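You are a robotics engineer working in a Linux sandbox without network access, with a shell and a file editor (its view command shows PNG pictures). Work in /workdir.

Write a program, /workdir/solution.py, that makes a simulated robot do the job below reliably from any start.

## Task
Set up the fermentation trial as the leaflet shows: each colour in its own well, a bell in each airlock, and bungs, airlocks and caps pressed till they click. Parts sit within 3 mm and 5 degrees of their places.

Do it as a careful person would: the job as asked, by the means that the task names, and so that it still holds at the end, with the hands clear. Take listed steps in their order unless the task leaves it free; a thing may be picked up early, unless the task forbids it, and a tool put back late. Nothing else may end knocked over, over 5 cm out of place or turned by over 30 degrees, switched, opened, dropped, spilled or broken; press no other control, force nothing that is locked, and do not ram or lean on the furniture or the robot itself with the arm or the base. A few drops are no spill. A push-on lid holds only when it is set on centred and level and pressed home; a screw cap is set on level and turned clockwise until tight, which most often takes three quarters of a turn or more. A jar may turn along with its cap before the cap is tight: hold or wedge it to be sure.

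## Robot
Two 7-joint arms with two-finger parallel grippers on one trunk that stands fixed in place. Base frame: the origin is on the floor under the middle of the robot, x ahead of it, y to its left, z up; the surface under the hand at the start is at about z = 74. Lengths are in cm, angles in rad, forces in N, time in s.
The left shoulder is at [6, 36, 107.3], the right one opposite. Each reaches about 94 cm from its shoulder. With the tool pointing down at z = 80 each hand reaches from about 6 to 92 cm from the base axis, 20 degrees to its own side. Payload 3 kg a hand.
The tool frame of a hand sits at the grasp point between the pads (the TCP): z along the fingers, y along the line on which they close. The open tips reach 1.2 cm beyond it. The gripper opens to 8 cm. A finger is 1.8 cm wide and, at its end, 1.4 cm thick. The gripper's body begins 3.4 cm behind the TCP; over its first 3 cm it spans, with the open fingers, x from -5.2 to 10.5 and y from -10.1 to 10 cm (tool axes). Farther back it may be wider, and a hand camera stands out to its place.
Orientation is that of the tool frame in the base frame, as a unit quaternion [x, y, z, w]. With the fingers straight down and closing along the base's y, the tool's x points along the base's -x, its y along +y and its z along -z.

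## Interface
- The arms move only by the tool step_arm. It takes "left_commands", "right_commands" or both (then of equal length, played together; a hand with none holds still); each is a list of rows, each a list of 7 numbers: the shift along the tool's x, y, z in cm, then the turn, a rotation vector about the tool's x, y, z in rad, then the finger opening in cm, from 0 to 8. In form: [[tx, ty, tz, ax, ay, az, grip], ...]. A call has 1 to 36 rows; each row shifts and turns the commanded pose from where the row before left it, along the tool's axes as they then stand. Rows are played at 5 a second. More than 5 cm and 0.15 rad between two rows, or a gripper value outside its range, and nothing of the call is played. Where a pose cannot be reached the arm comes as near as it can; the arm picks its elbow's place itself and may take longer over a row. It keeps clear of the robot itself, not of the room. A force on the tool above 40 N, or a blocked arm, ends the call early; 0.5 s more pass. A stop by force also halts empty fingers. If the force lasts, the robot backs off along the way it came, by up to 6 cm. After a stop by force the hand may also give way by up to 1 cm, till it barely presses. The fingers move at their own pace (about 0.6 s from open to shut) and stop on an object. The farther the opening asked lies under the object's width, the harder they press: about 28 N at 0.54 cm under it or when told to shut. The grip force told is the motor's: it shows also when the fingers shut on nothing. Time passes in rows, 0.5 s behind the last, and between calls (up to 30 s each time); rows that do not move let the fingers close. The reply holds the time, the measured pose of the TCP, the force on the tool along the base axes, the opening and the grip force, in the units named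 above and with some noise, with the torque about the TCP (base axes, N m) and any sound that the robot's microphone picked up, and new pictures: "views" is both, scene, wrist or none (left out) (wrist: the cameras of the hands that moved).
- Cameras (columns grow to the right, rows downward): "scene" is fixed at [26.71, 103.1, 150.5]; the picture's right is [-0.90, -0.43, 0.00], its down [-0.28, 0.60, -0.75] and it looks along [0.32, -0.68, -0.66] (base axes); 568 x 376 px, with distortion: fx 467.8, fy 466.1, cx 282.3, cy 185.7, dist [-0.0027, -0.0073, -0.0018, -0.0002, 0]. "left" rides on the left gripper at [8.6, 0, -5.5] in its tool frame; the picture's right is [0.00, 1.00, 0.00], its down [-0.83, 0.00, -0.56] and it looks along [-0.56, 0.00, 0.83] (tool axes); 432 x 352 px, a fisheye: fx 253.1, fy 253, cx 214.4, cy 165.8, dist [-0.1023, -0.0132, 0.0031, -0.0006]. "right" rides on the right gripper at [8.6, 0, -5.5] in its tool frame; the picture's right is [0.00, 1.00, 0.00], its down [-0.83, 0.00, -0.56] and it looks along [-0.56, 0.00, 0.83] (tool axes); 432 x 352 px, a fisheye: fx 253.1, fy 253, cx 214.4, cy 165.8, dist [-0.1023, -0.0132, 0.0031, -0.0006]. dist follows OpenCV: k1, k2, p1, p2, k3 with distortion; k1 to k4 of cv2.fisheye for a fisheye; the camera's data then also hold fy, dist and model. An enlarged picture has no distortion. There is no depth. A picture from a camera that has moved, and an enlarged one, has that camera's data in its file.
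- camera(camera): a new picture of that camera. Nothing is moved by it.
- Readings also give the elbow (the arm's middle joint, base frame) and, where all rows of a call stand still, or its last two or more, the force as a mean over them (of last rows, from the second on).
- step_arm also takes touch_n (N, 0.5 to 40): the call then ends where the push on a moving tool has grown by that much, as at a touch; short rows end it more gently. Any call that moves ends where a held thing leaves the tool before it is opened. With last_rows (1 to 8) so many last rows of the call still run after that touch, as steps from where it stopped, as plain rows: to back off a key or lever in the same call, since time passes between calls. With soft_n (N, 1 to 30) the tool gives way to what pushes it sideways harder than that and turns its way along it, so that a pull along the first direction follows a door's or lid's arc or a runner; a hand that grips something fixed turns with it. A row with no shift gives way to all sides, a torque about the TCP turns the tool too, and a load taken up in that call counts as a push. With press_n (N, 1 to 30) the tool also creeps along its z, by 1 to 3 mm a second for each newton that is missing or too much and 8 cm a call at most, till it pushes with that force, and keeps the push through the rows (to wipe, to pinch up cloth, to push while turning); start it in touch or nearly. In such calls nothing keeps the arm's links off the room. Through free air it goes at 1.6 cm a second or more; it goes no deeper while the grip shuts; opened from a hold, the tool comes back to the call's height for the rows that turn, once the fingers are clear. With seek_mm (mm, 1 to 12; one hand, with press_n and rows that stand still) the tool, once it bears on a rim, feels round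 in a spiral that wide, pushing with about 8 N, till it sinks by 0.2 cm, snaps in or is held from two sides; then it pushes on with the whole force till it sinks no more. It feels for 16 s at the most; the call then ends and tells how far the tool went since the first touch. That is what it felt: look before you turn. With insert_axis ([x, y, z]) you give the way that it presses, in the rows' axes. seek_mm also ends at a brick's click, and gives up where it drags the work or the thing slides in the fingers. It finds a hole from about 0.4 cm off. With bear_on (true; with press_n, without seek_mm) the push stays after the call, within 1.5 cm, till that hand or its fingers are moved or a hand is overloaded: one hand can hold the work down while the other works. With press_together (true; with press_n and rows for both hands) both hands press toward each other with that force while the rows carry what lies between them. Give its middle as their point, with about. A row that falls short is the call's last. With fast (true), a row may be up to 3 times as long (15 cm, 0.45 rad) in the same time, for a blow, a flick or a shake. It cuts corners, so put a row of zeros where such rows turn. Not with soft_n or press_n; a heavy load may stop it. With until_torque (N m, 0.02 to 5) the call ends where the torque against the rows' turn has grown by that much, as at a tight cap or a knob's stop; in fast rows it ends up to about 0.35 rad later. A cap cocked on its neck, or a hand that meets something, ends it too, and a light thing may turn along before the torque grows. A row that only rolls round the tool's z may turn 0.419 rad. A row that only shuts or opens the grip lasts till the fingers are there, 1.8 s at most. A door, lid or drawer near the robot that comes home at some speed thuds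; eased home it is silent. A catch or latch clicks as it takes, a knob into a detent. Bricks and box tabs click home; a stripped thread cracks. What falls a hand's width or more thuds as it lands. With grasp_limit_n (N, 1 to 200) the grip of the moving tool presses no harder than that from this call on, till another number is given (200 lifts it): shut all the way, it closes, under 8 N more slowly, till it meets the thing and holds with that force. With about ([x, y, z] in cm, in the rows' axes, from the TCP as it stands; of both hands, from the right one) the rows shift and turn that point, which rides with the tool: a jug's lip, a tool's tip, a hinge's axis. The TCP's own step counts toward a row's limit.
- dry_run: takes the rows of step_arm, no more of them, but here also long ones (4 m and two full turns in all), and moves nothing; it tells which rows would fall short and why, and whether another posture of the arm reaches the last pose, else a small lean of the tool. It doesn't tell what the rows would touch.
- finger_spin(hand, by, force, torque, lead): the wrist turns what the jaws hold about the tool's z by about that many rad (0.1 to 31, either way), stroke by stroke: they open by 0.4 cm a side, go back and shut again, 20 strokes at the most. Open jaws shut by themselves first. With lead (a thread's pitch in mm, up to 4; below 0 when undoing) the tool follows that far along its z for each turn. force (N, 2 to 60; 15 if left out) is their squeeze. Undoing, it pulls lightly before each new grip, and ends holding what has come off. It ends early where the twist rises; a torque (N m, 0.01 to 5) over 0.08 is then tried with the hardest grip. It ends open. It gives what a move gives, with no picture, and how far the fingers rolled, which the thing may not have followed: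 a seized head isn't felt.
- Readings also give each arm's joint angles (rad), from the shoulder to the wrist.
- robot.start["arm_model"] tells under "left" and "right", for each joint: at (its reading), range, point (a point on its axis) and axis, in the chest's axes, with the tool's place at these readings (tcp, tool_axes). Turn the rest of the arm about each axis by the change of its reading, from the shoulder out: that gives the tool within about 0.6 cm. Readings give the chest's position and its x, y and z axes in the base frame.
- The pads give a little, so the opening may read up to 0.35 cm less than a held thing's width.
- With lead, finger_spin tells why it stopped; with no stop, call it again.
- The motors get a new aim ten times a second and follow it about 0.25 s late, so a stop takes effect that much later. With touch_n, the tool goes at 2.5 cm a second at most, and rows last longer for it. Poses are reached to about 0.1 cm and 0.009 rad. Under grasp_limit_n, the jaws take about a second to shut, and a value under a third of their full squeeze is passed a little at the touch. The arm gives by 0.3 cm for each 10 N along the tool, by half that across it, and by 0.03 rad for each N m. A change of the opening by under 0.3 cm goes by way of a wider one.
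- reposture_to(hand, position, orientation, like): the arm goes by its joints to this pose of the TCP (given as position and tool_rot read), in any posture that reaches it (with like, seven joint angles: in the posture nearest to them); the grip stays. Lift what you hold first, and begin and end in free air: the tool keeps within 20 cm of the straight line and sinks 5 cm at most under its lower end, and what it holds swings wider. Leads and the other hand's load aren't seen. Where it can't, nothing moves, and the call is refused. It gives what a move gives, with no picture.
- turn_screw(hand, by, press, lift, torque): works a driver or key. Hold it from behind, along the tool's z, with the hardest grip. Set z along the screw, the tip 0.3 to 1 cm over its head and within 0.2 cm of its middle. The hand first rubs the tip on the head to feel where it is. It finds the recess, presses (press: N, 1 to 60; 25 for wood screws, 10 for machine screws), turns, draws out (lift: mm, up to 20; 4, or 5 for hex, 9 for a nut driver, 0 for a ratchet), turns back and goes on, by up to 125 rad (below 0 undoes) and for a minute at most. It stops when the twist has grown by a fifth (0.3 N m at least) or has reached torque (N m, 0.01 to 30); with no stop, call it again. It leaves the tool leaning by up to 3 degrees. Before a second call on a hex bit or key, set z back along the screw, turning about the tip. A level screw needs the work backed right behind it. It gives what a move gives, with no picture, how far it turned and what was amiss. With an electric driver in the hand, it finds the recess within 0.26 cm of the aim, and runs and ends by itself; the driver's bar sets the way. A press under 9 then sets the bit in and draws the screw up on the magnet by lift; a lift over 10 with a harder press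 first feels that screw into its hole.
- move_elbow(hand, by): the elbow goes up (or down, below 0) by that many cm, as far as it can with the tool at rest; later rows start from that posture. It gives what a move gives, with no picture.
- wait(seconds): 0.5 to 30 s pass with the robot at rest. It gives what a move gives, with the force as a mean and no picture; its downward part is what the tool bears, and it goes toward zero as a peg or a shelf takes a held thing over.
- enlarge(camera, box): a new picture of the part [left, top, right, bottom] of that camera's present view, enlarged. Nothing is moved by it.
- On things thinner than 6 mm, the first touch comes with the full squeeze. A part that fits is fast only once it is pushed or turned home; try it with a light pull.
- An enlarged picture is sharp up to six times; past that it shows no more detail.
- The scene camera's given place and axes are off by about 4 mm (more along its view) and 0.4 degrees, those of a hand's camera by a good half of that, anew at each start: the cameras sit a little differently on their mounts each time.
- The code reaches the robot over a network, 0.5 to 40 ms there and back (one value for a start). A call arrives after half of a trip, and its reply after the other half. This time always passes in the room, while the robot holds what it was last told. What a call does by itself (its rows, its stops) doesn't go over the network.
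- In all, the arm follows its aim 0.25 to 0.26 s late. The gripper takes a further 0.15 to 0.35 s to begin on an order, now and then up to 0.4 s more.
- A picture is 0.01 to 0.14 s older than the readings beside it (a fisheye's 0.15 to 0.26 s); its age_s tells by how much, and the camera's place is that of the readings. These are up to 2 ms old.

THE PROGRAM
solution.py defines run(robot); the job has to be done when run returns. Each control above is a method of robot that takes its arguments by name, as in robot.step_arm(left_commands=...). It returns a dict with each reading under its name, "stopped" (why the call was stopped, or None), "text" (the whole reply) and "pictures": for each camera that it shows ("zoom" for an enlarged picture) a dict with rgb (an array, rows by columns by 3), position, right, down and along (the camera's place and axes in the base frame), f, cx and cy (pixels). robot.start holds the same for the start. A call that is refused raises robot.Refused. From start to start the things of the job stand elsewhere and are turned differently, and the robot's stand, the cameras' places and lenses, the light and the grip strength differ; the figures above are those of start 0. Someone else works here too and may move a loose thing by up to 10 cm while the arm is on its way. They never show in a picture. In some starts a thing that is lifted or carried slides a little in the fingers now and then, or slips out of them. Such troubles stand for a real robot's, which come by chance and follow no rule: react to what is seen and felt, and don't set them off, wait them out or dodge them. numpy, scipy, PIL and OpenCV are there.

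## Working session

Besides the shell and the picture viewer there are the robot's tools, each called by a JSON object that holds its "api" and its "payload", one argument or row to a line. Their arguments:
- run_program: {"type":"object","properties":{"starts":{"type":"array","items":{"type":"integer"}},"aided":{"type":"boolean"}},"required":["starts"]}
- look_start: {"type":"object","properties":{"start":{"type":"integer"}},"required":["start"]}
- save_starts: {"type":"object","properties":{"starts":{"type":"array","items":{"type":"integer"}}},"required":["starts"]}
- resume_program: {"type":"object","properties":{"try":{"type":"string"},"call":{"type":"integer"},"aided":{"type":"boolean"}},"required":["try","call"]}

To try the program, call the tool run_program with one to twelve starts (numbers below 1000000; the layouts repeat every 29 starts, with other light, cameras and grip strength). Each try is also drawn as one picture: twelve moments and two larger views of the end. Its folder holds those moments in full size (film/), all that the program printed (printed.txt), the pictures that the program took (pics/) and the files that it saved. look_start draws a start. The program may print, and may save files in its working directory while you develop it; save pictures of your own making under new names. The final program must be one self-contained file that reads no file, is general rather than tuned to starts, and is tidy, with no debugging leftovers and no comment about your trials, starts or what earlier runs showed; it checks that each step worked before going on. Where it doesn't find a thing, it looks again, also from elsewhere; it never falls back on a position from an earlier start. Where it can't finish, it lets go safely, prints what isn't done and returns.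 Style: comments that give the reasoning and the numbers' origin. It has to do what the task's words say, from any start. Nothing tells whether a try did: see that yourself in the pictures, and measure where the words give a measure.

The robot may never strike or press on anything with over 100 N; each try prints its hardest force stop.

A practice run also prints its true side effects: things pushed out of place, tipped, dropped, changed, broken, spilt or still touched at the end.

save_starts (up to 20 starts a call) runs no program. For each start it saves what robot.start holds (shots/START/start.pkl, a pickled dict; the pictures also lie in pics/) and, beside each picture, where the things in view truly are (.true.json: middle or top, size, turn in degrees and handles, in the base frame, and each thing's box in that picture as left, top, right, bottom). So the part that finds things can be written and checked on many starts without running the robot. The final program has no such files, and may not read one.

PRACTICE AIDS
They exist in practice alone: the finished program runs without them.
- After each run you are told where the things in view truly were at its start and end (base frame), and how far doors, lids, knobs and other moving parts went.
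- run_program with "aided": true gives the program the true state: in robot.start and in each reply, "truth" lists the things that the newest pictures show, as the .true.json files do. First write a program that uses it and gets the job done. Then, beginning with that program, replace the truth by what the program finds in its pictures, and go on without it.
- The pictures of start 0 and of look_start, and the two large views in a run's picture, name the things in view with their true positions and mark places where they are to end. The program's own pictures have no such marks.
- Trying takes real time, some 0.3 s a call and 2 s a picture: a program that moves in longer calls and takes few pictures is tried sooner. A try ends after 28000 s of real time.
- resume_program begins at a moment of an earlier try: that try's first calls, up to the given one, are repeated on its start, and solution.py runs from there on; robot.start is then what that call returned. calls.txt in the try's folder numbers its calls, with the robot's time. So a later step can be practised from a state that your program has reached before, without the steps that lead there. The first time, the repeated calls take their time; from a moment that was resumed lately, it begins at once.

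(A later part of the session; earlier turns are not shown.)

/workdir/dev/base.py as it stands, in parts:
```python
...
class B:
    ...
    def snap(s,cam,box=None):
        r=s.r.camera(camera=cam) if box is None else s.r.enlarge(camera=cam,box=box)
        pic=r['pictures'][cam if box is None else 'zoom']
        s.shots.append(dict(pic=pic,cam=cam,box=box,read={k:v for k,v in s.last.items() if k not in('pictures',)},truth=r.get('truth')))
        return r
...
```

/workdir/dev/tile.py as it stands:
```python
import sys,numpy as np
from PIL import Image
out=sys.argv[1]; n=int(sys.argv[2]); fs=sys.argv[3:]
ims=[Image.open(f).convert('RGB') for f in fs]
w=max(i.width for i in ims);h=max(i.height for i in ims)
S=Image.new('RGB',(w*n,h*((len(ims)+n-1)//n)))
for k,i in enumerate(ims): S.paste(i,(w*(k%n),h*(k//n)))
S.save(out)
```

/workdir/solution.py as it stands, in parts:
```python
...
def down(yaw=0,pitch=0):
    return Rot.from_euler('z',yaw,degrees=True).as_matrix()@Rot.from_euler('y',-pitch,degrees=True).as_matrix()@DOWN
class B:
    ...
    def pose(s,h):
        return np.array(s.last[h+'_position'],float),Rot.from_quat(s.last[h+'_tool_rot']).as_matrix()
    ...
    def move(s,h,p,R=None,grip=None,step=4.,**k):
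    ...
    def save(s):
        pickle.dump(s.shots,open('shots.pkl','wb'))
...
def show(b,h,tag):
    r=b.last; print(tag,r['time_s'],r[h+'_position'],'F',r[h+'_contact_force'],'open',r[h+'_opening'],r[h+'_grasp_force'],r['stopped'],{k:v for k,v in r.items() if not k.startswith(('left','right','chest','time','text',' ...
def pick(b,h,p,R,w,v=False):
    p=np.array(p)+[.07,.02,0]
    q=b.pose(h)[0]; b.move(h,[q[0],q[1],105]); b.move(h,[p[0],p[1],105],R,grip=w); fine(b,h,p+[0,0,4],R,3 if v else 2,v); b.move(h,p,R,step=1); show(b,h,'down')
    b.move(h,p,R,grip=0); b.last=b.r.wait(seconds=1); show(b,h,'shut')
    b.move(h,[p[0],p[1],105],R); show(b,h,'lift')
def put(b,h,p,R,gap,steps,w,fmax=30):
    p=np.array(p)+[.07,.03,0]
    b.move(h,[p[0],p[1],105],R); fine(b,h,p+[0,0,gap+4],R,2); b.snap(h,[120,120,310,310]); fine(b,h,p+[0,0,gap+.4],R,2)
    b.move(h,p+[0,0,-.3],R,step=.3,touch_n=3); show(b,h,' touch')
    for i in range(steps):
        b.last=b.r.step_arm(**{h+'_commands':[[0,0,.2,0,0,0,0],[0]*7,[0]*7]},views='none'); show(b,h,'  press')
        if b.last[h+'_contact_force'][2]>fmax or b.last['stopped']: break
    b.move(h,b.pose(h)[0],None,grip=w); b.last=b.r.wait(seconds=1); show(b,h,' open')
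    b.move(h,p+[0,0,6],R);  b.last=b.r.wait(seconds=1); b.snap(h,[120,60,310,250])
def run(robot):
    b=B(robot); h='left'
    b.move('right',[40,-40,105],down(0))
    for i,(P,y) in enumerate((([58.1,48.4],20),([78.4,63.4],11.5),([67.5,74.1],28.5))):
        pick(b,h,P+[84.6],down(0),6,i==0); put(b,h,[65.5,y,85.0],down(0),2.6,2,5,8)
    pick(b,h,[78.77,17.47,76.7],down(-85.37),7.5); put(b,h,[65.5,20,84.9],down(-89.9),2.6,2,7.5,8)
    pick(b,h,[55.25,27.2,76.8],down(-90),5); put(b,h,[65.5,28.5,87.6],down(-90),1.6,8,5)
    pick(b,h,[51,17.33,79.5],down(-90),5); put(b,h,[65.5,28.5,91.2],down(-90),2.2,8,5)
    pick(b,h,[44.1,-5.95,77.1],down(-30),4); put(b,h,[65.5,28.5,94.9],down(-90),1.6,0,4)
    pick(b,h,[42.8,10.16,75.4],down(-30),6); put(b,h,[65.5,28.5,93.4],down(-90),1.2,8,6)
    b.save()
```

{"api": "run_program", "payload": {
  "starts": [0],
  "aided": true
}}

```text
start 0: the program ran to its end; ended at 298 s after 243 calls; force stops 3, the hardest at 47 N; side effects: none; picture: runs/009_start0/film.png
truly, at the start (base frame, cm): bottle block middle [65.5, 20.0, 79.9], turned -90.0 degrees; neck plate middle [78.8, 17.5, 76.0], turned -85.0 degrees; red label bottle middle [67.5, 74.1, 79.9], turned 67.0 degrees; airlock bell middle [57.1, -22.3, 75.4], turned 53.0 degrees; green label bottle middle [58.1, 48.4, 79.9], turned 6.0 degrees; airlock bell middle [39.0, -6.1, 75.4], turned -107.0 degrees; blue label bottle middle [78.4, 63.4, 79.9], turned 150.0 degrees; airlock bell middle [44.1, -5.9, 75.4], turned 52.0 degrees; red bung middle [55.2, 27.2, 75.5], turned -74.0 degrees; red airlock middle [51.0, 17.3, 77.7], turned -98.0 degrees; red dust cap middle [42.8, 10.2, 74.7], turned -25.0 degrees; green bung middle [66.5, 39.5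, 75.5], turned 10.0 degrees; green airlock middle [66.2, -0.1, 77.7], turned 27.0 degrees; green dust cap middle [68.8, -29.5, 74.7], turned -119.0 degrees; blue bung middle [70.7, 45.7, 75.5], turned 27.0 degrees; blue airlock middle [71.7, -2.7, 77.7], turned 0.0 degrees
truly, at the end (base frame, cm): bottle block middle [65.5, 20.0, 79.9], turned -90.0 degrees; neck plate middle [65.5, 20.0, 84.2], turned -90.0 degrees; red label bottle middle [65.5, 28.5, 80.7], turned 69.0 degrees; airlock bell middle [57.1, -22.3, 75.4], turned 53.0 degrees; green label bottle middle [65.5, 19.9, 80.7], turned 6.0 degrees; airlock bell middle [39.0, -6.1, 75.4], turned -107.0 degrees; blue label bottle middle [65.6, 11.5, 80.7], turned 150.0 degrees; airlock bell middle [65.7, 28.5, 89.4], turned -32.0 degrees; red bung middle [55.2, 27.2, 75.5], turned -74.0 degrees; red airlock middle [65.6, 28.3, 88.1], turned -99.0 degrees; red dust cap middle [65.6, 28.3, 91.7], turned -86.0 degrees; green bung middle [66.5, 39.5, 75.5], turned 10.0 degrees; green airlock middle [66.2, -0.1, 77.7], turned 27.0 degrees; green dust cap middle [68.8, -29.5, 74.7], turned -119.0 degrees; blue bung middle [70.7, 45.7, 75.5], turned 27.0 degrees; blue airlock middle [71.7, -2.7, 77.7], turned 0.0 degrees
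 open 5.03 0.0 None {'stops so far': '3, the hardest at 47 N'}
down 234.2 [44.0, -5.9, 77.2] F [-0.2, -0.8, 0.1] open 4.01 0.0 None {'stops so far': '3, the hardest at 47 N'}
shut 237.0 [44.22, -5.87, 77.1] F [-0.1, 1.1, 0.8] open 2.15 28.0 None {'stops so far': '3, the hardest at 47 N'}
lift 238.9 [44.14, -5.94, 105.01] F [0.3, -1.0, -0.9] open 2.15 28.5 None {'stops so far': '3, the hardest at 47 N'}
STOP stopped in row 8 (left hand): the force on the tool changed by as much as was asked; the commanded pose now lies on the row's line, as far along as the tool got
 touch 251.3 [65.67, 28.5, 94.89] F [-1.1, 0.3, 0.5] open 2.15 28.4 stopped in row 8 (left hand): the force on the tool changed by as much as was asked; the commanded pose now lies on the row's line, as far along as the tool got {'stops so far': '3, the hardest at 47 N'}
 open 253.9 [65.67, 28.5, 94.89] F [0.3, 0.0, -0.2] open 4.05 0.0 None {'stops so far': '3, the hardest at 47 N'}
down 265.6 [42.92, 10.27, 75.3] F [0.3, -0.1, 0.2] open 6.06 0.0 None {'stops so far': '3, the hardest at 47 N'}
shut 269.0 [42.89, 10.1, 75.46] F [0.4, 0.9, 0.2] open 3.94 28.3 None {'stops so far': '3, the hardest at 47 N'}
lift 271.1 [42.6, 10.22, 105.0] F [0.6, -0.7, -0.5] open 3.94 27.5 None {'stops so far': '3, the hardest at 47 N'}
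 touch 282.6 [65.49, 28.43, 93.23] F [0.5, -0.6, 2.1] open 3.94 27.6 None {'stops so far': '3, the hardest at 47 N'}
  press 283.7 [65.53, 28.43, 93.22] F [-0.8, -0.3, 5.1] open 3.94 27.6 None {'stops so far': '3, the hardest at 47 N'}
  press 284.9 [65.54, 28.47, 93.2] F [-0.9, -0.6, 7.3] open 3.94 28.1 None {'stops so far': '3, the hardest at 47 N'}
  press 286.0 [65.62, 28.47, 93.15] F [-1.2, -0.6, 11.6] open 3.94 28.0 None {'stops so far': '3, the hardest at 47 N'}
  press 287.1 [65.57, 28.46, 92.97] F [-0.6, 0.5, 11.2] open 3.98 28.6 None {'stops so far': '3, the hardest at 47 N'}
  press 288.2 [65.59, 28.47, 92.8] F [0.9, -0.2, 11.9] open 3.98 28.5 None {'stops so far': '3, the hardest at 47 N'}
  press 289.3 [65.58, 28.41, 92.71] F [0.4, -0.8, 13.1] open 3.98 27.9 None {'stops so far': '3, the hardest at 47 N'}
  press 290.4 [65.63, 28.38, 92.49] F [-1.0, 0.3, 13.6] open 3.98 28.0 None {'stops so far': '3, the hardest at 47 N'}
  press 291.6 [65.68, 28.33, 92.36] F [-0.3, -1.2, 16.0] open 3.98 27.6 None {'heard': 'snap', 'stops so far': '3, the hardest at 47 N'}
 open 295.0 [65.64, 28.3, 92.37] F [-0.2, -0.9, 0.1] open 5.96 0.1 None {'stops so far': '3, the hardest at 47 N'}
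```

```bash
cd /workdir; sed -e "s/'stops so far[^}]*//; s/the commanded pose now.*got//; s/stopped in row//; s/the force on the tool changed by as much as was asked/touch/" runs/009_start0/printed.txt | grep -v '^STOP' | cut -c1-190 | head -62; cd runs/009_start0/pics;  python3 ../../../dev/tile.py /workdir/pics/a.png 4 $(ls *_zoom.png | sed -n '5,16p')
```

```text
 fine [ 0.08 -0.08 -0.1 ] [0. 0. 0.]
 fine [0.04 0.04 0.  ] [0. 0. 0.]
 fine [0.04 0.04 0.  ] [0. 0. 0.]
down 11.7 [58.08, 48.44, 84.46] F [-0.7, -0.2, 0.3] open 6.0 0.1 None {}
shut 14.6 [58.17, 48.51, 84.68] F [0.7, -0.8, 2.4] open 3.12 28.2 None {}
lift 16.3 [58.23, 48.33, 105.02] F [0.4, 1.0, -1.8] open 3.12 28.4 None {}
 touch 28.9 [65.55, 19.9, 85.47] F [-0.6, 0.9, -0.2] open 3.1 28.5  11 (left hand): touch;  {}
  press 30.0 [65.59, 19.87, 85.48] F [-2.4, 2.3, 4.1] open 3.1 27.9 None {}
  press 31.2 [65.6, 19.9, 85.48] F [-3.1, 1.1, 7.9] open 3.1 28.0 None {}
 open 34.6 [65.59, 19.9, 85.48] F [0.5, 1.0, -0.8] open 5.02 0.1 None {}
down 48.5 [78.55, 63.29, 84.62] F [-0.4, 1.1, 0.4] open 6.02 0.1 None {}
shut 51.6 [78.48, 63.39, 84.6] F [-0.6, 0.2, -0.2] open 3.12 27.8 None {}
lift 53.5 [78.43, 63.28, 104.91] F [-0.5, 0.4, -0.7] open 3.12 27.7 None {}
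 touch 67.0 [65.66, 11.57, 85.42] F [0.5, -0.6, 1.0] open 3.12 28.1  10 (left hand): touch;  {}
  press 68.1 [65.65, 11.56, 85.42] F [0.1, 0.3, 3.0] open 3.12 27.5 None {}
  press 69.2 [65.66, 11.55, 85.42] F [-1.6, 0.3, 6.5] open 3.12 28.2 None {}
 open 72.3 [65.65, 11.56, 85.42] F [-0.3, 0.6, 0.0] open 5.06 0.1 None {}
down 85.6 [67.55, 74.17, 84.52] F [-0.6, 0.0, -0.1] open 6.05 0.1 None {}
shut 88.6 [67.6, 74.05, 84.52] F [0.1, 1.1, 0.4] open 3.11 28.3 None {}
lift 90.4 [67.68, 74.23, 105.03] F [0.5, 0.3, -1.3] open 3.11 28.0 None {}
 touch 103.8 [65.61, 28.58, 85.32] F [-0.3, -0.4, 0.3] open 3.1 28.3  12 (left hand): touch;  {}
  press 104.9 [65.61, 28.58, 85.32] F [0.2, -1.1, 2.6] open 3.1 27.9 None {}
  press 106.0 [65.64, 28.57, 85.31] F [-1.0, 0.2, 6.6] open 3.1 27.9 None {}
 open 109.5 [65.63, 28.57, 85.32] F [0.1, 0.9, 0.8] open 5.02 0.1 None {}
down 122.2 [78.78, 17.58, 76.65] F [-0.2, -0.3, 1.0] open 7.52 0.1 None {}
shut 125.3 [78.84, 17.49, 76.71] F [-0.1, 0.8, -0.3] open 5.45 28.0 None {}
lift 127.4 [78.95, 17.54, 105.0] F [-0.3, -1.1, -1.5] open 5.45 27.6 None {}
 touch 138.4 [65.55, 20.06, 86.04] F [0.4, 0.0, -0.9] open 5.45 28.4  8 (left hand): touch;  {}
  press 139.5 [65.57, 20.05, 85.9] F [-0.5, -1.0, -0.8] open 5.45 27.6 None {}
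  press 140.7 [65.53, 20.07, 85.65] F [0.8, -0.3, -1.6] open 5.45 27.9 None {}
 open 143.3 [65.53, 20.06, 85.65] F [0.9, -0.5, 0.6] open 7.42 0.1 None {}
down 154.3 [56.13, 27.27, 82.18] F [0.5, 0.5, 0.9] open 4.98 0.1  2 (left hand): the force on the tool passed its limit at 47 N (the readings are from after the stop); the commanded pose is 
shut 156.7 [56.27, 27.1, 81.85] F [0.1, -1.1, 1.5] open 2.68 0.0 None {}
lift 158.4 [55.44, 27.23, 104.98] F [0.5, 0.2, -1.1] open 0.01 22.1 None {}
 touch 169.3 [65.51, 28.49, 87.84] F [-0.6, 0.1, 0.3] open 0.01 22.3  8 (left hand): touch;  {}
  press 170.5 [65.5, 28.57, 87.82] F [-1.5, 0.3, 4.8] open 0.01 21.4 None {}
  press 171.6 [65.52, 28.57, 87.81] F [-1.7, 0.7, 7.7] open 0.01 21.7 None {}
  press 172.7 [65.55, 28.57, 87.82] F [-3.8, 0.1, 11.5] open 0.01 21.9 None {}
  press 173.8 [65.58, 28.55, 87.84] F [-5.7, -0.2, 16.4] open 0.01 21.4 None {}
  press 174.9 [65.56, 28.53, 87.83] F [-6.4, 1.2, 19.4] open 0.01 21.3 None {}
  press 176.1 [65.58, 28.52, 87.83] F [-5.8, 1.4, 23.5] open 0.01 21.9 None {}
  press 177.2 [65.61, 28.53, 87.83] F [-7.8, 1.0, 26.9] open 0.01 21.9 None {}
  press 178.3 [65.67, 28.55, 87.83] F [-9.2, 1.7, 31.3] open 0.01 22.5 None {}
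 open 182.0 [65.82, 28.65, 87.85] F [-0.7, 0.2, 0.2] open 5.05 0.1 None {}
down 193.2 [51.13, 17.38, 79.68] F [0.2, -0.3, -1.1] open 5.05 0.0 None {}
shut 196.2 [51.13, 17.39, 79.47] F [0.0, 0.3, 0.0] open 3.19 27.9 None {}
lift 198.1 [51.1, 17.37, 105.17] F [0.5, 0.7, -1.0] open 3.19 28.1 None {}
 touch 209.8 [65.51, 28.24, 90.96] F [-0.1, -0.8, 0.7] open 3.19 28.0 None {}
  press 210.9 [65.44, 28.32, 90.76] F [0.0, 0.8, -0.2] open 3.19 27.6 None {}
  press 212.0 [65.45, 28.33, 90.56] F [-0.2, 0.7, -0.3] open 3.19 27.9 None {}
  press 213.1 [65.48, 28.3, 90.41] F [0.0, 0.3, -0.6] open 3.19 28.2 None {}
  press 214.2 [65.48, 28.29, 90.18] F [0.0, 0.2, -0.2] open 3.19 27.9 None {}
  press 215.4 [65.48, 28.26, 89.98] F [-0.3, -0.2, -0.7] open 3.19 27.3 None {}
  press 216.5 [65.5, 28.27, 89.87] F [-0.2, -1.1, 2.2] open 3.19 28.3 None {}
  press 217.6 [65.52, 28.27, 89.86] F [-1.1, 0.5, 5.9] open 3.19 28.6 None {}
  press 218.7 [65.55, 28.26, 89.86] F [-1.2, 0.5, 7.1] open 3.19 28.3 None {}
 open 221.8 [65.54, 28.27, 89.87] F [-0.5, -0.3, 0.6] open 5.03 0.0 None {}
down 234.2 [44.0, -5.9, 77.2] F [-0.2, -0.8, 0.1] open 4.01 0.0 None {}
shut 237.0 [44.22, -5.87, 77.1] F [-0.1, 1.1, 0.8] open 2.15 28.0 None {}
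lift 238.9 [44.14, -5.94, 105.01] F [0.3, -1.0, -0.9] open 2.15 28.5 None {}
 touch 251.3 [65.67, 28.5, 94.89] F [-1.1, 0.3, 0.5] open 2.15 28.4  8 (left hand): touch;  {}
 open 253.9 [65.67, 28.5, 94.89] F [0.3, 0.0, -0.2] open 4.05 0.0 None {}
```

View /workdir/pics/a.png

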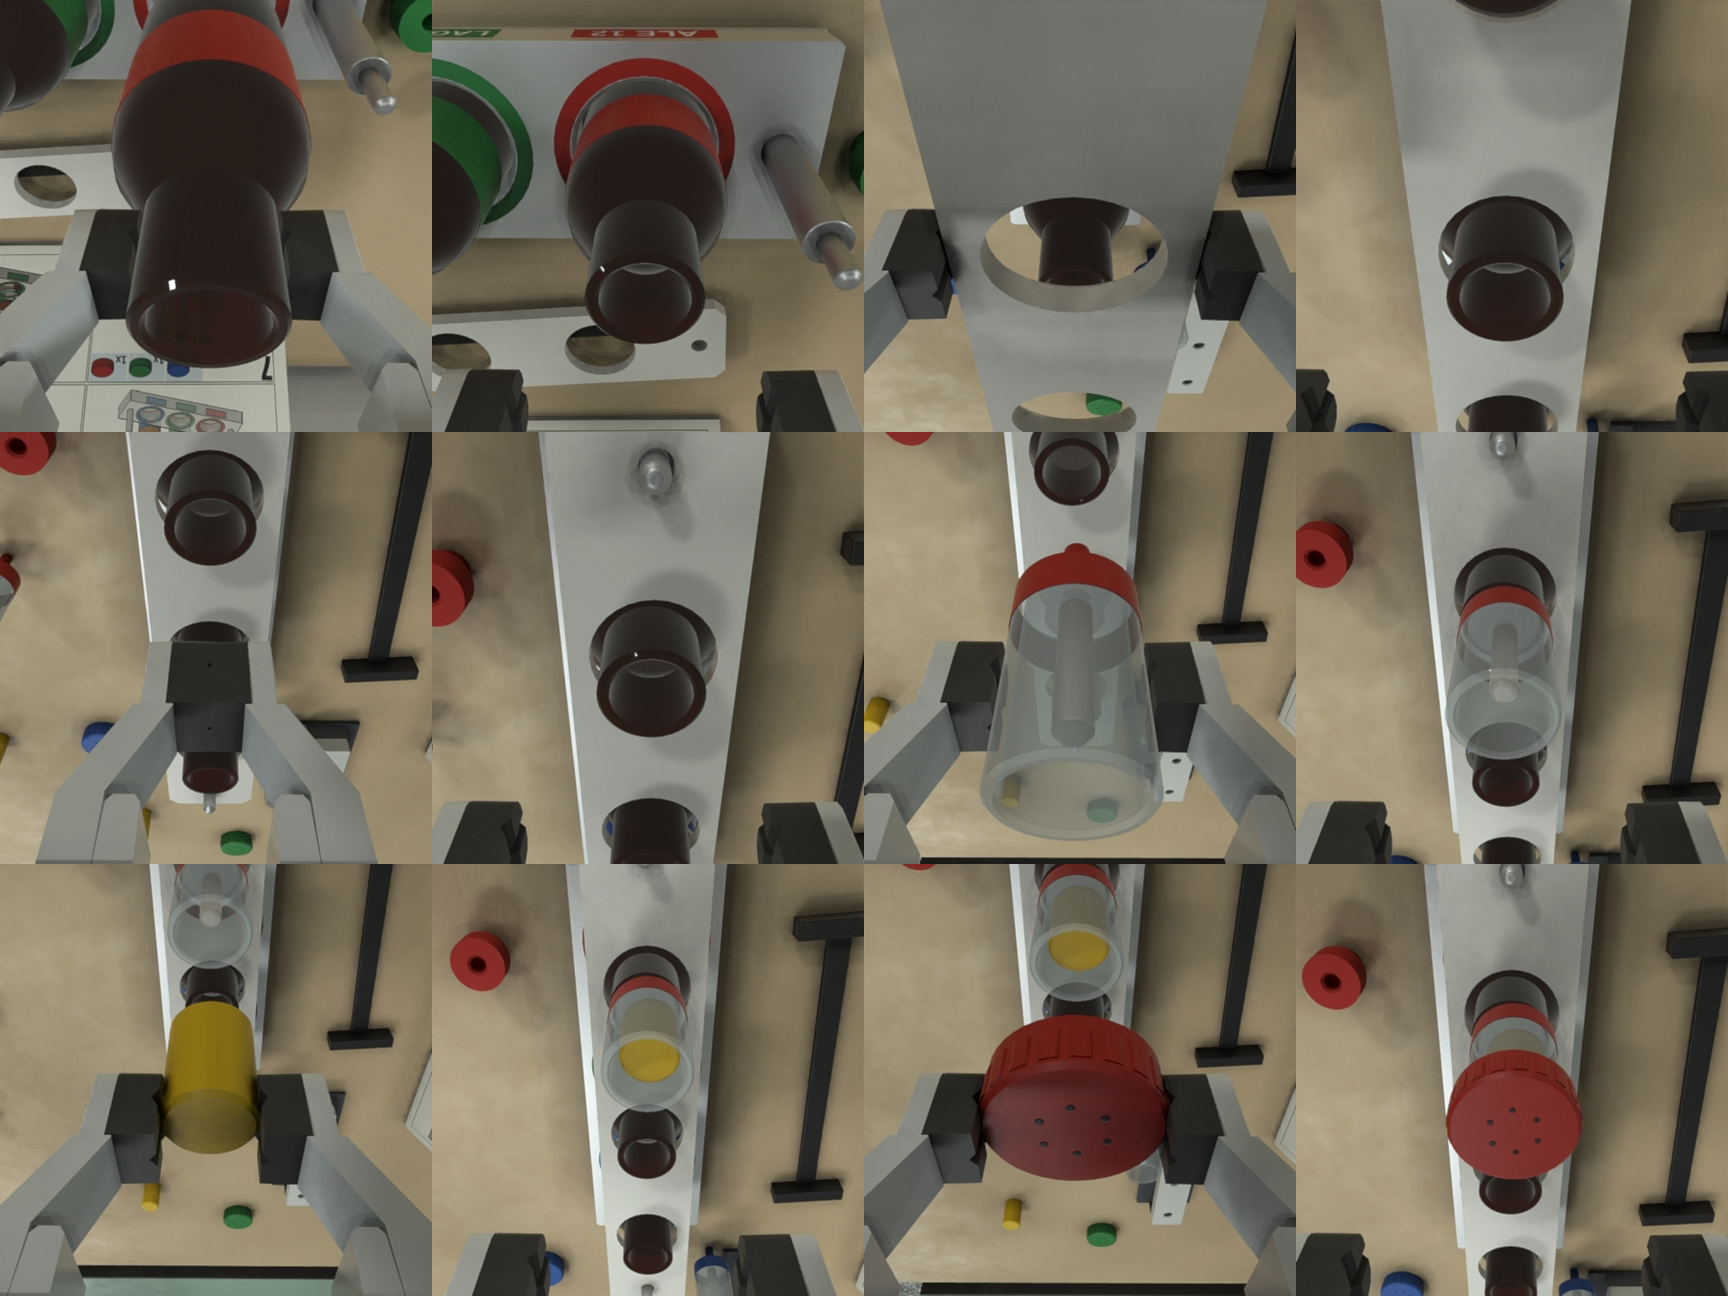

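```bash
cd /workdir; grep -n "" runs/009_start0/calls.txt | awk -F: '{print $2}' | awk '$2>143 && $2<150' | head; python3 - <<'E'
s=open('solution.py').read()
s=s[:s.index('def run')]
s=s.replace("{k:v for k,v in r.items() if not k.startswith(('left','right','chest','time','text','pict','stopped','truth'))}","r.get('heard')").replace("r['stopped'],r.get","(r['stopped'] or '')[:70],r.get")
s=s.replace("[[0,0,.2,0,0,0,0],[0]*7,[0]*7]","[[*map(float,R.T@[0,0,-.25]),0,0,0,0],[0]*7,[0]*7]").replace("or b.last['stopped']: break","or b.last['stopped'] or b.last.get('heard'): break")
s+='''
def run(robot):
    b=B(robot); h='left'; b.grip[h]=5
    rng=np.random.default_rng(0)
    for k in range(4):
        p=np.array([55,30,100])+rng.uniform(-6,6,3); R=down(rng.uniform(-60,60),rng.uniform(0,20))
        o=[]
        for i in range(5):
            b.move(h,p,R); b.last=b.r.wait(seconds=.5); p1,R1=b.pose(h)
            o.append((np.round((p1-p)*100).astype(int).tolist(),np.round(Rot.from_matrix(R1@R.T).as_rotvec()*1000).astype(int).tolist()))
        print(o)
    for d in (.5,.5,1,1,-.3,-.3,-.3,.1,.1,.1,.03,.03,.03,0,0):
        p0,R0=b.pose(h); b.last=robot.step_arm(left_commands=[[0,0,d,0,0,0,5],[0,0,0,0,0,0,5],[0,0,0,0,0,0,5]],views='none');p1,R1=b.pose(h)
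        print(d,(R0.T@(p1-p0)).round(2),end=';')
    print()
    pick(b,h,[55.25,27.2,76.85],down(0),5); put(b,h,[65.5,28.5,87.8],down(-90),1.6,14,5,36)
    pick(b,h,[51,17.33,79.8],down(0),5); put(b,h,[65.5,28.5,92.3],down(-90),1.6,14,5,36)
    b.save()
'''
open('solution.py','w').write(s)
E
```

```text
112 143.3 s wait
113 144.4 s step_arm
114 145.9 s wait
115 145.9 s enlarge
116 147.2 s step_arm
117 148.5 s step_arm
```

{"api": "resume_program", "payload": {
  "try": "009_start0",
  "call": 116,
  "aided": true
}}

```text
start 0: the program ran to its end; ended at 287 s after 124 calls; force stops 0; side effects: none; picture: runs/010_start0/film.png
truly, at the start (base frame, cm): bottle block middle [65.5, 20.0, 79.9], turned -90.0 degrees; neck plate middle [78.8, 17.5, 76.0], turned -85.0 degrees; red label bottle middle [67.5, 74.1, 79.9], turned 67.0 degrees; airlock bell middle [57.1, -22.3, 75.4], turned 53.0 degrees; green label bottle middle [58.1, 48.4, 79.9], turned 6.0 degrees; airlock bell middle [39.0, -6.1, 75.4], turned -107.0 degrees; blue label bottle middle [78.4, 63.4, 79.9], turned 150.0 degrees; airlock bell middle [44.1, -5.9, 75.4], turned 52.0 degrees; red bung middle [55.2, 27.2, 75.5], turned -74.0 degrees; red airlock middle [51.0, 17.3, 77.7], turned -98.0 degrees; red dust cap middle [42.8, 10.2, 74.7], turned -25.0 degrees; green bung middle [66.5, 39.5, 75.5], turned 10.0 degrees; green airlock middle [66.2, -0.1, 77.7], turned 27.0 degrees; green dust cap middle [68.8, -29.5, 74.7], turned -119.0 degrees; blue bung middle [70.7, 45.7, 75.5], turned 27.0 degrees; blue airlock middle [71.7, -2.7, 77.7], turned 0.0 degrees
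truly, at the end (base frame, cm): bottle block middle [65.5, 20.0, 79.9], turned -90.0 degrees; neck plate middle [65.5, 20.0, 84.2], turned -90.0 degrees; red label bottle middle [65.6, 28.6, 80.7], turned 69.0 degrees; airlock bell middle [57.1, -22.3, 75.4], turned 53.0 degrees; green label bottle middle [65.5, 19.9, 80.7], turned 6.0 degrees; airlock bell middle [39.0, -6.1, 75.4], turned -107.0 degrees; blue label bottle middle [65.6, 11.5, 80.7], turned 150.0 degrees; airlock bell middle [44.1, -5.9, 75.4], turned 52.0 degrees; red bung middle [65.6, 28.6, 86.6], turned -163.0 degrees; red airlock middle [65.6, 28.6, 89.6], turned 171.0 degrees; red dust cap middle [42.8, 10.2, 74.7], turned -25.0 degrees; green bung middle [66.5, 39.5, 75.5], turned 10.0 degrees; green airlock middle [66.2, -0.1, 77.7], turned 27.0 degrees; green dust cap middle [68.8, -29.5, 74.7], turned -119.0 degrees; blue bung middle [70.7, 45.7, 75.5], turned 27.0 degrees; blue airlock middle [71.7, -2.7, 77.7], turned 0.0 degrees
211.7 [55.23, 27.22, 76.96] F [0.4, -1.0, 1.0] open 4.99 0.1  None
shut 214.6 [55.29, 27.3, 76.9] F [0.1, -0.1, 2.6] open 3.11 28.6  None
lift 216.7 [55.31, 27.39, 104.55] F [0.6, 0.1, -0.8] open 3.11 27.6  None
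STOP stopped in row 8 (left hand): the force on the tool changed by as much as was asked; the commanded pose now lies on the row's line, as far along as the tool got
 touch 229.9 [65.56, 28.59, 87.92] F [0.5, -0.7, -1.5] open 3.11 28.4 stopped in row 8 (left hand): the force on the tool changed by as much snap
  press 231.0 [65.58, 28.55, 87.9] F [-0.2, -1.0, 3.3] open 3.11 28.4  None
  press 232.1 [65.57, 28.54, 87.9] F [-1.1, 0.0, 7.7] open 3.11 27.6  None
  press 233.2 [65.59, 28.56, 87.9] F [-2.9, -1.0, 12.1] open 3.11 28.0  None
  press 234.3 [65.61, 28.55, 87.89] F [-5.3, -2.0, 17.4] open 3.11 27.8  None
  press 235.4 [65.62, 28.53, 87.89] F [-6.4, -0.9, 22.1] open 3.11 28.7  None
  press 236.6 [65.7, 28.53, 87.89] F [-9.2, -1.3, 28.6] open 3.11 27.4  None
  press 237.7 [65.71, 28.51, 87.89] F [-8.8, 1.4, 31.6] open 3.11 28.0  None
  press 238.8 [65.75, 28.52, 87.88] F [-10.5, 0.2, 37.0] open 3.11 28.5  None
 open 242.3 [65.8, 28.57, 87.9] F [-0.6, 0.5, 0.1] open 5.02 0.1  None
down 255.2 [51.02, 17.38, 79.89] F [-0.3, 0.1, -0.1] open 5.02 0.2  None
shut 257.9 [51.08, 17.4, 79.78] F [0.4, -0.4, 2.2] open 3.24 27.6  None
lift 259.8 [51.09, 17.38, 105.09] F [0.6, 1.0, -0.6] open 3.24 27.6  None
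STOP stopped in row 3 (left hand): the force on the tool changed by as much as was asked; the commanded pose now lies on the row's line, as far along as the tool got
 touch 271.6 [65.68, 28.6, 93.81] F [0.3, -0.2, -0.2] open 3.24 27.5 stopped in row 3 (left hand): the force on the tool changed by as much None
  press 272.7 [65.68, 28.59, 93.74] F [-1.2, -0.9, 2.9] open 3.23 27.9  None
  press 273.9 [65.68, 28.57, 93.67] F [-1.1, -1.4, 6.3] open 3.23 28.0  None
  press 275.0 [65.59, 28.61, 93.1] F [-0.5, 0.2, 0.0] open 3.23 27.6  None
  press 276.1 [65.6, 28.59, 92.87] F [0.4, -0.4, -0.5] open 3.23 27.9  None
  press 277.2 [65.59, 28.59, 92.52] F [-0.3, -0.2, -1.1] open 3.23 27.4  None
  press 278.3 [65.59, 28.58, 92.3] F [-0.4, -0.8, -0.9] open 3.23 28.3  None
  press 279.4 [65.57, 28.56, 92.09] F [0.9, 0.6, -0.2] open 3.23 27.6  None
  press 280.6 [65.59, 28.56, 91.83] F [-0.5, 0.8, 0.0] open 3.23 27.8  None
  press 281.7 [65.6, 28.5, 91.73] F [-1.7, -1.1, 5.0] open 3.23 28.3  snap
 open 284.7 [65.59, 28.5, 91.73] F [0.0, -0.1, 0.5] open 5.01 0.0  None
```

```bash
cd /workdir; head -c 1900 runs/010_start0/printed.txt
```

```text
[([-7, 3, -21], [4, -1, -4]), ([4, -2, 1], [3, 0, 5]), ([1, 5, -1], [-4, -3, -5]), ([5, 0, 2], [-1, 5, 2]), ([-4, -2, 2], [-1, 5, 2])]
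[([-1, -4, 7], [-2, -8, -5]), ([10, 5, 1], [5, 5, 1]), ([-4, 1, 1], [-3, 1, 1]), ([5, 6, 0], [-3, 1, 1]), ([1, -8, 0], [9, -5, 1])]
[([-17, -6, 2], [-6, 3, -4]), ([1, 2, 3], [-2, -5, 4]), ([3, 1, 3], [4, 7, -6]), ([-6, 4, -8], [-1, -3, 4]), ([6, 6, 1], [-1, -3, 4])]
[([7, -8, -8], [2, 6, -1]), ([1, 1, 2], [0, -6, -1]), ([2, 0, 2], [2, 6, -1]), ([-5, 4, 10], [1, -6, -1]), ([4, 5, -2], [-2, 5, -1])]
0.5 [ 0.06 -0.11  0.54];0.5 [0.01 0.08 0.42];1 [-0.03 -0.12  1.02];1 [-0.07  0.04  1.  ];-0.3 [-0.04 -0.01 -0.3 ];-0.3 [ 0.03 -0.06 -0.29];-0.3 [ 0.05  0.08 -0.3 ];0.1 [-0.05  0.06  0.08];0.1 [0.   0.02 0.12];0.1 [-0.07 -0.09  0.1 ];0.03 [ 0.08  0.08 -0.03];0.03 [ 0.04 -0.01  0.11];0.03 [0. 0. 0.];0 [0. 0. 0.];0 [0. 0. 0.];
down 211.7 [55.23, 27.22, 76.96] F [0.4, -1.0, 1.0] open 4.99 0.1  None
shut 214.6 [55.29, 27.3, 76.9] F [0.1, -0.1, 2.6] open 3.11 28.6  None
lift 216.7 [55.31, 27.39, 104.55] F [0.6, 0.1, -0.8] open 3.11 27.6  None
STOP stopped in row 8 (left hand): the force on the tool changed by as much as was asked; the commanded pose now lies on the row's line, as far along as the tool got
 touch 229.9 [65.56, 28.59, 87.92] F [0.5, -0.7, -1.5] open 3.11 28.4 stopped in row 8 (left hand): the force on the tool changed by as much snap
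  press 231.0 [65.58, 28.55, 87.9] F [-0.2, -1.0, 3.3] open 3.11 28.4  None
  press 232.1 [65.57, 28.54, 87.9] F [-1.1, 0.0, 7.7] open 3.11 27.6  None
  press 233.2 [65.59, 28.56, 87.9] F [-2.9, -1.0, 12.1] open 3.11 28.0  None
  press 234.3 [65.61, 28.55, 87.89] F [-5.3, -2.0, 17.4] open 3.11 27.8  None
  press 235.4 [65.62, 28.53, 87.89] F [-6.4, -0.9, 22.1] open 3.11 28.7  None
  press 236.6 [65.7, 28.53, 87.89] F [-9.2, -1.3, 28.6] open 3.11 27.4  None
  press 237.7 [65.71, 28.51, 87.89] F [-8.8, 1.4
```

```bash
cd /workdir; cat dev/base.py > solution.py; cat >> solution.py <<'E'
def run(robot):
    b=B(robot)
    for h,s in (('left',1),('right',-1)): b.move(h,[36,52*s,112],down(0),step=5*.99)
    for h,pts in (('left',[(37,52),(62,50),(64,18),(37,18),(36,52)]),('right',[(37,-36),(62,-36),(64,-8),(37,-8)])):
        for x,y in pts:
            b.move(h,[x,y,108.5],down(0),step=4.9)
            if x!=36: b.last=robot.wait(seconds=.5); b.snap(h)
    b.save()
E
```

```text
(no output)
```

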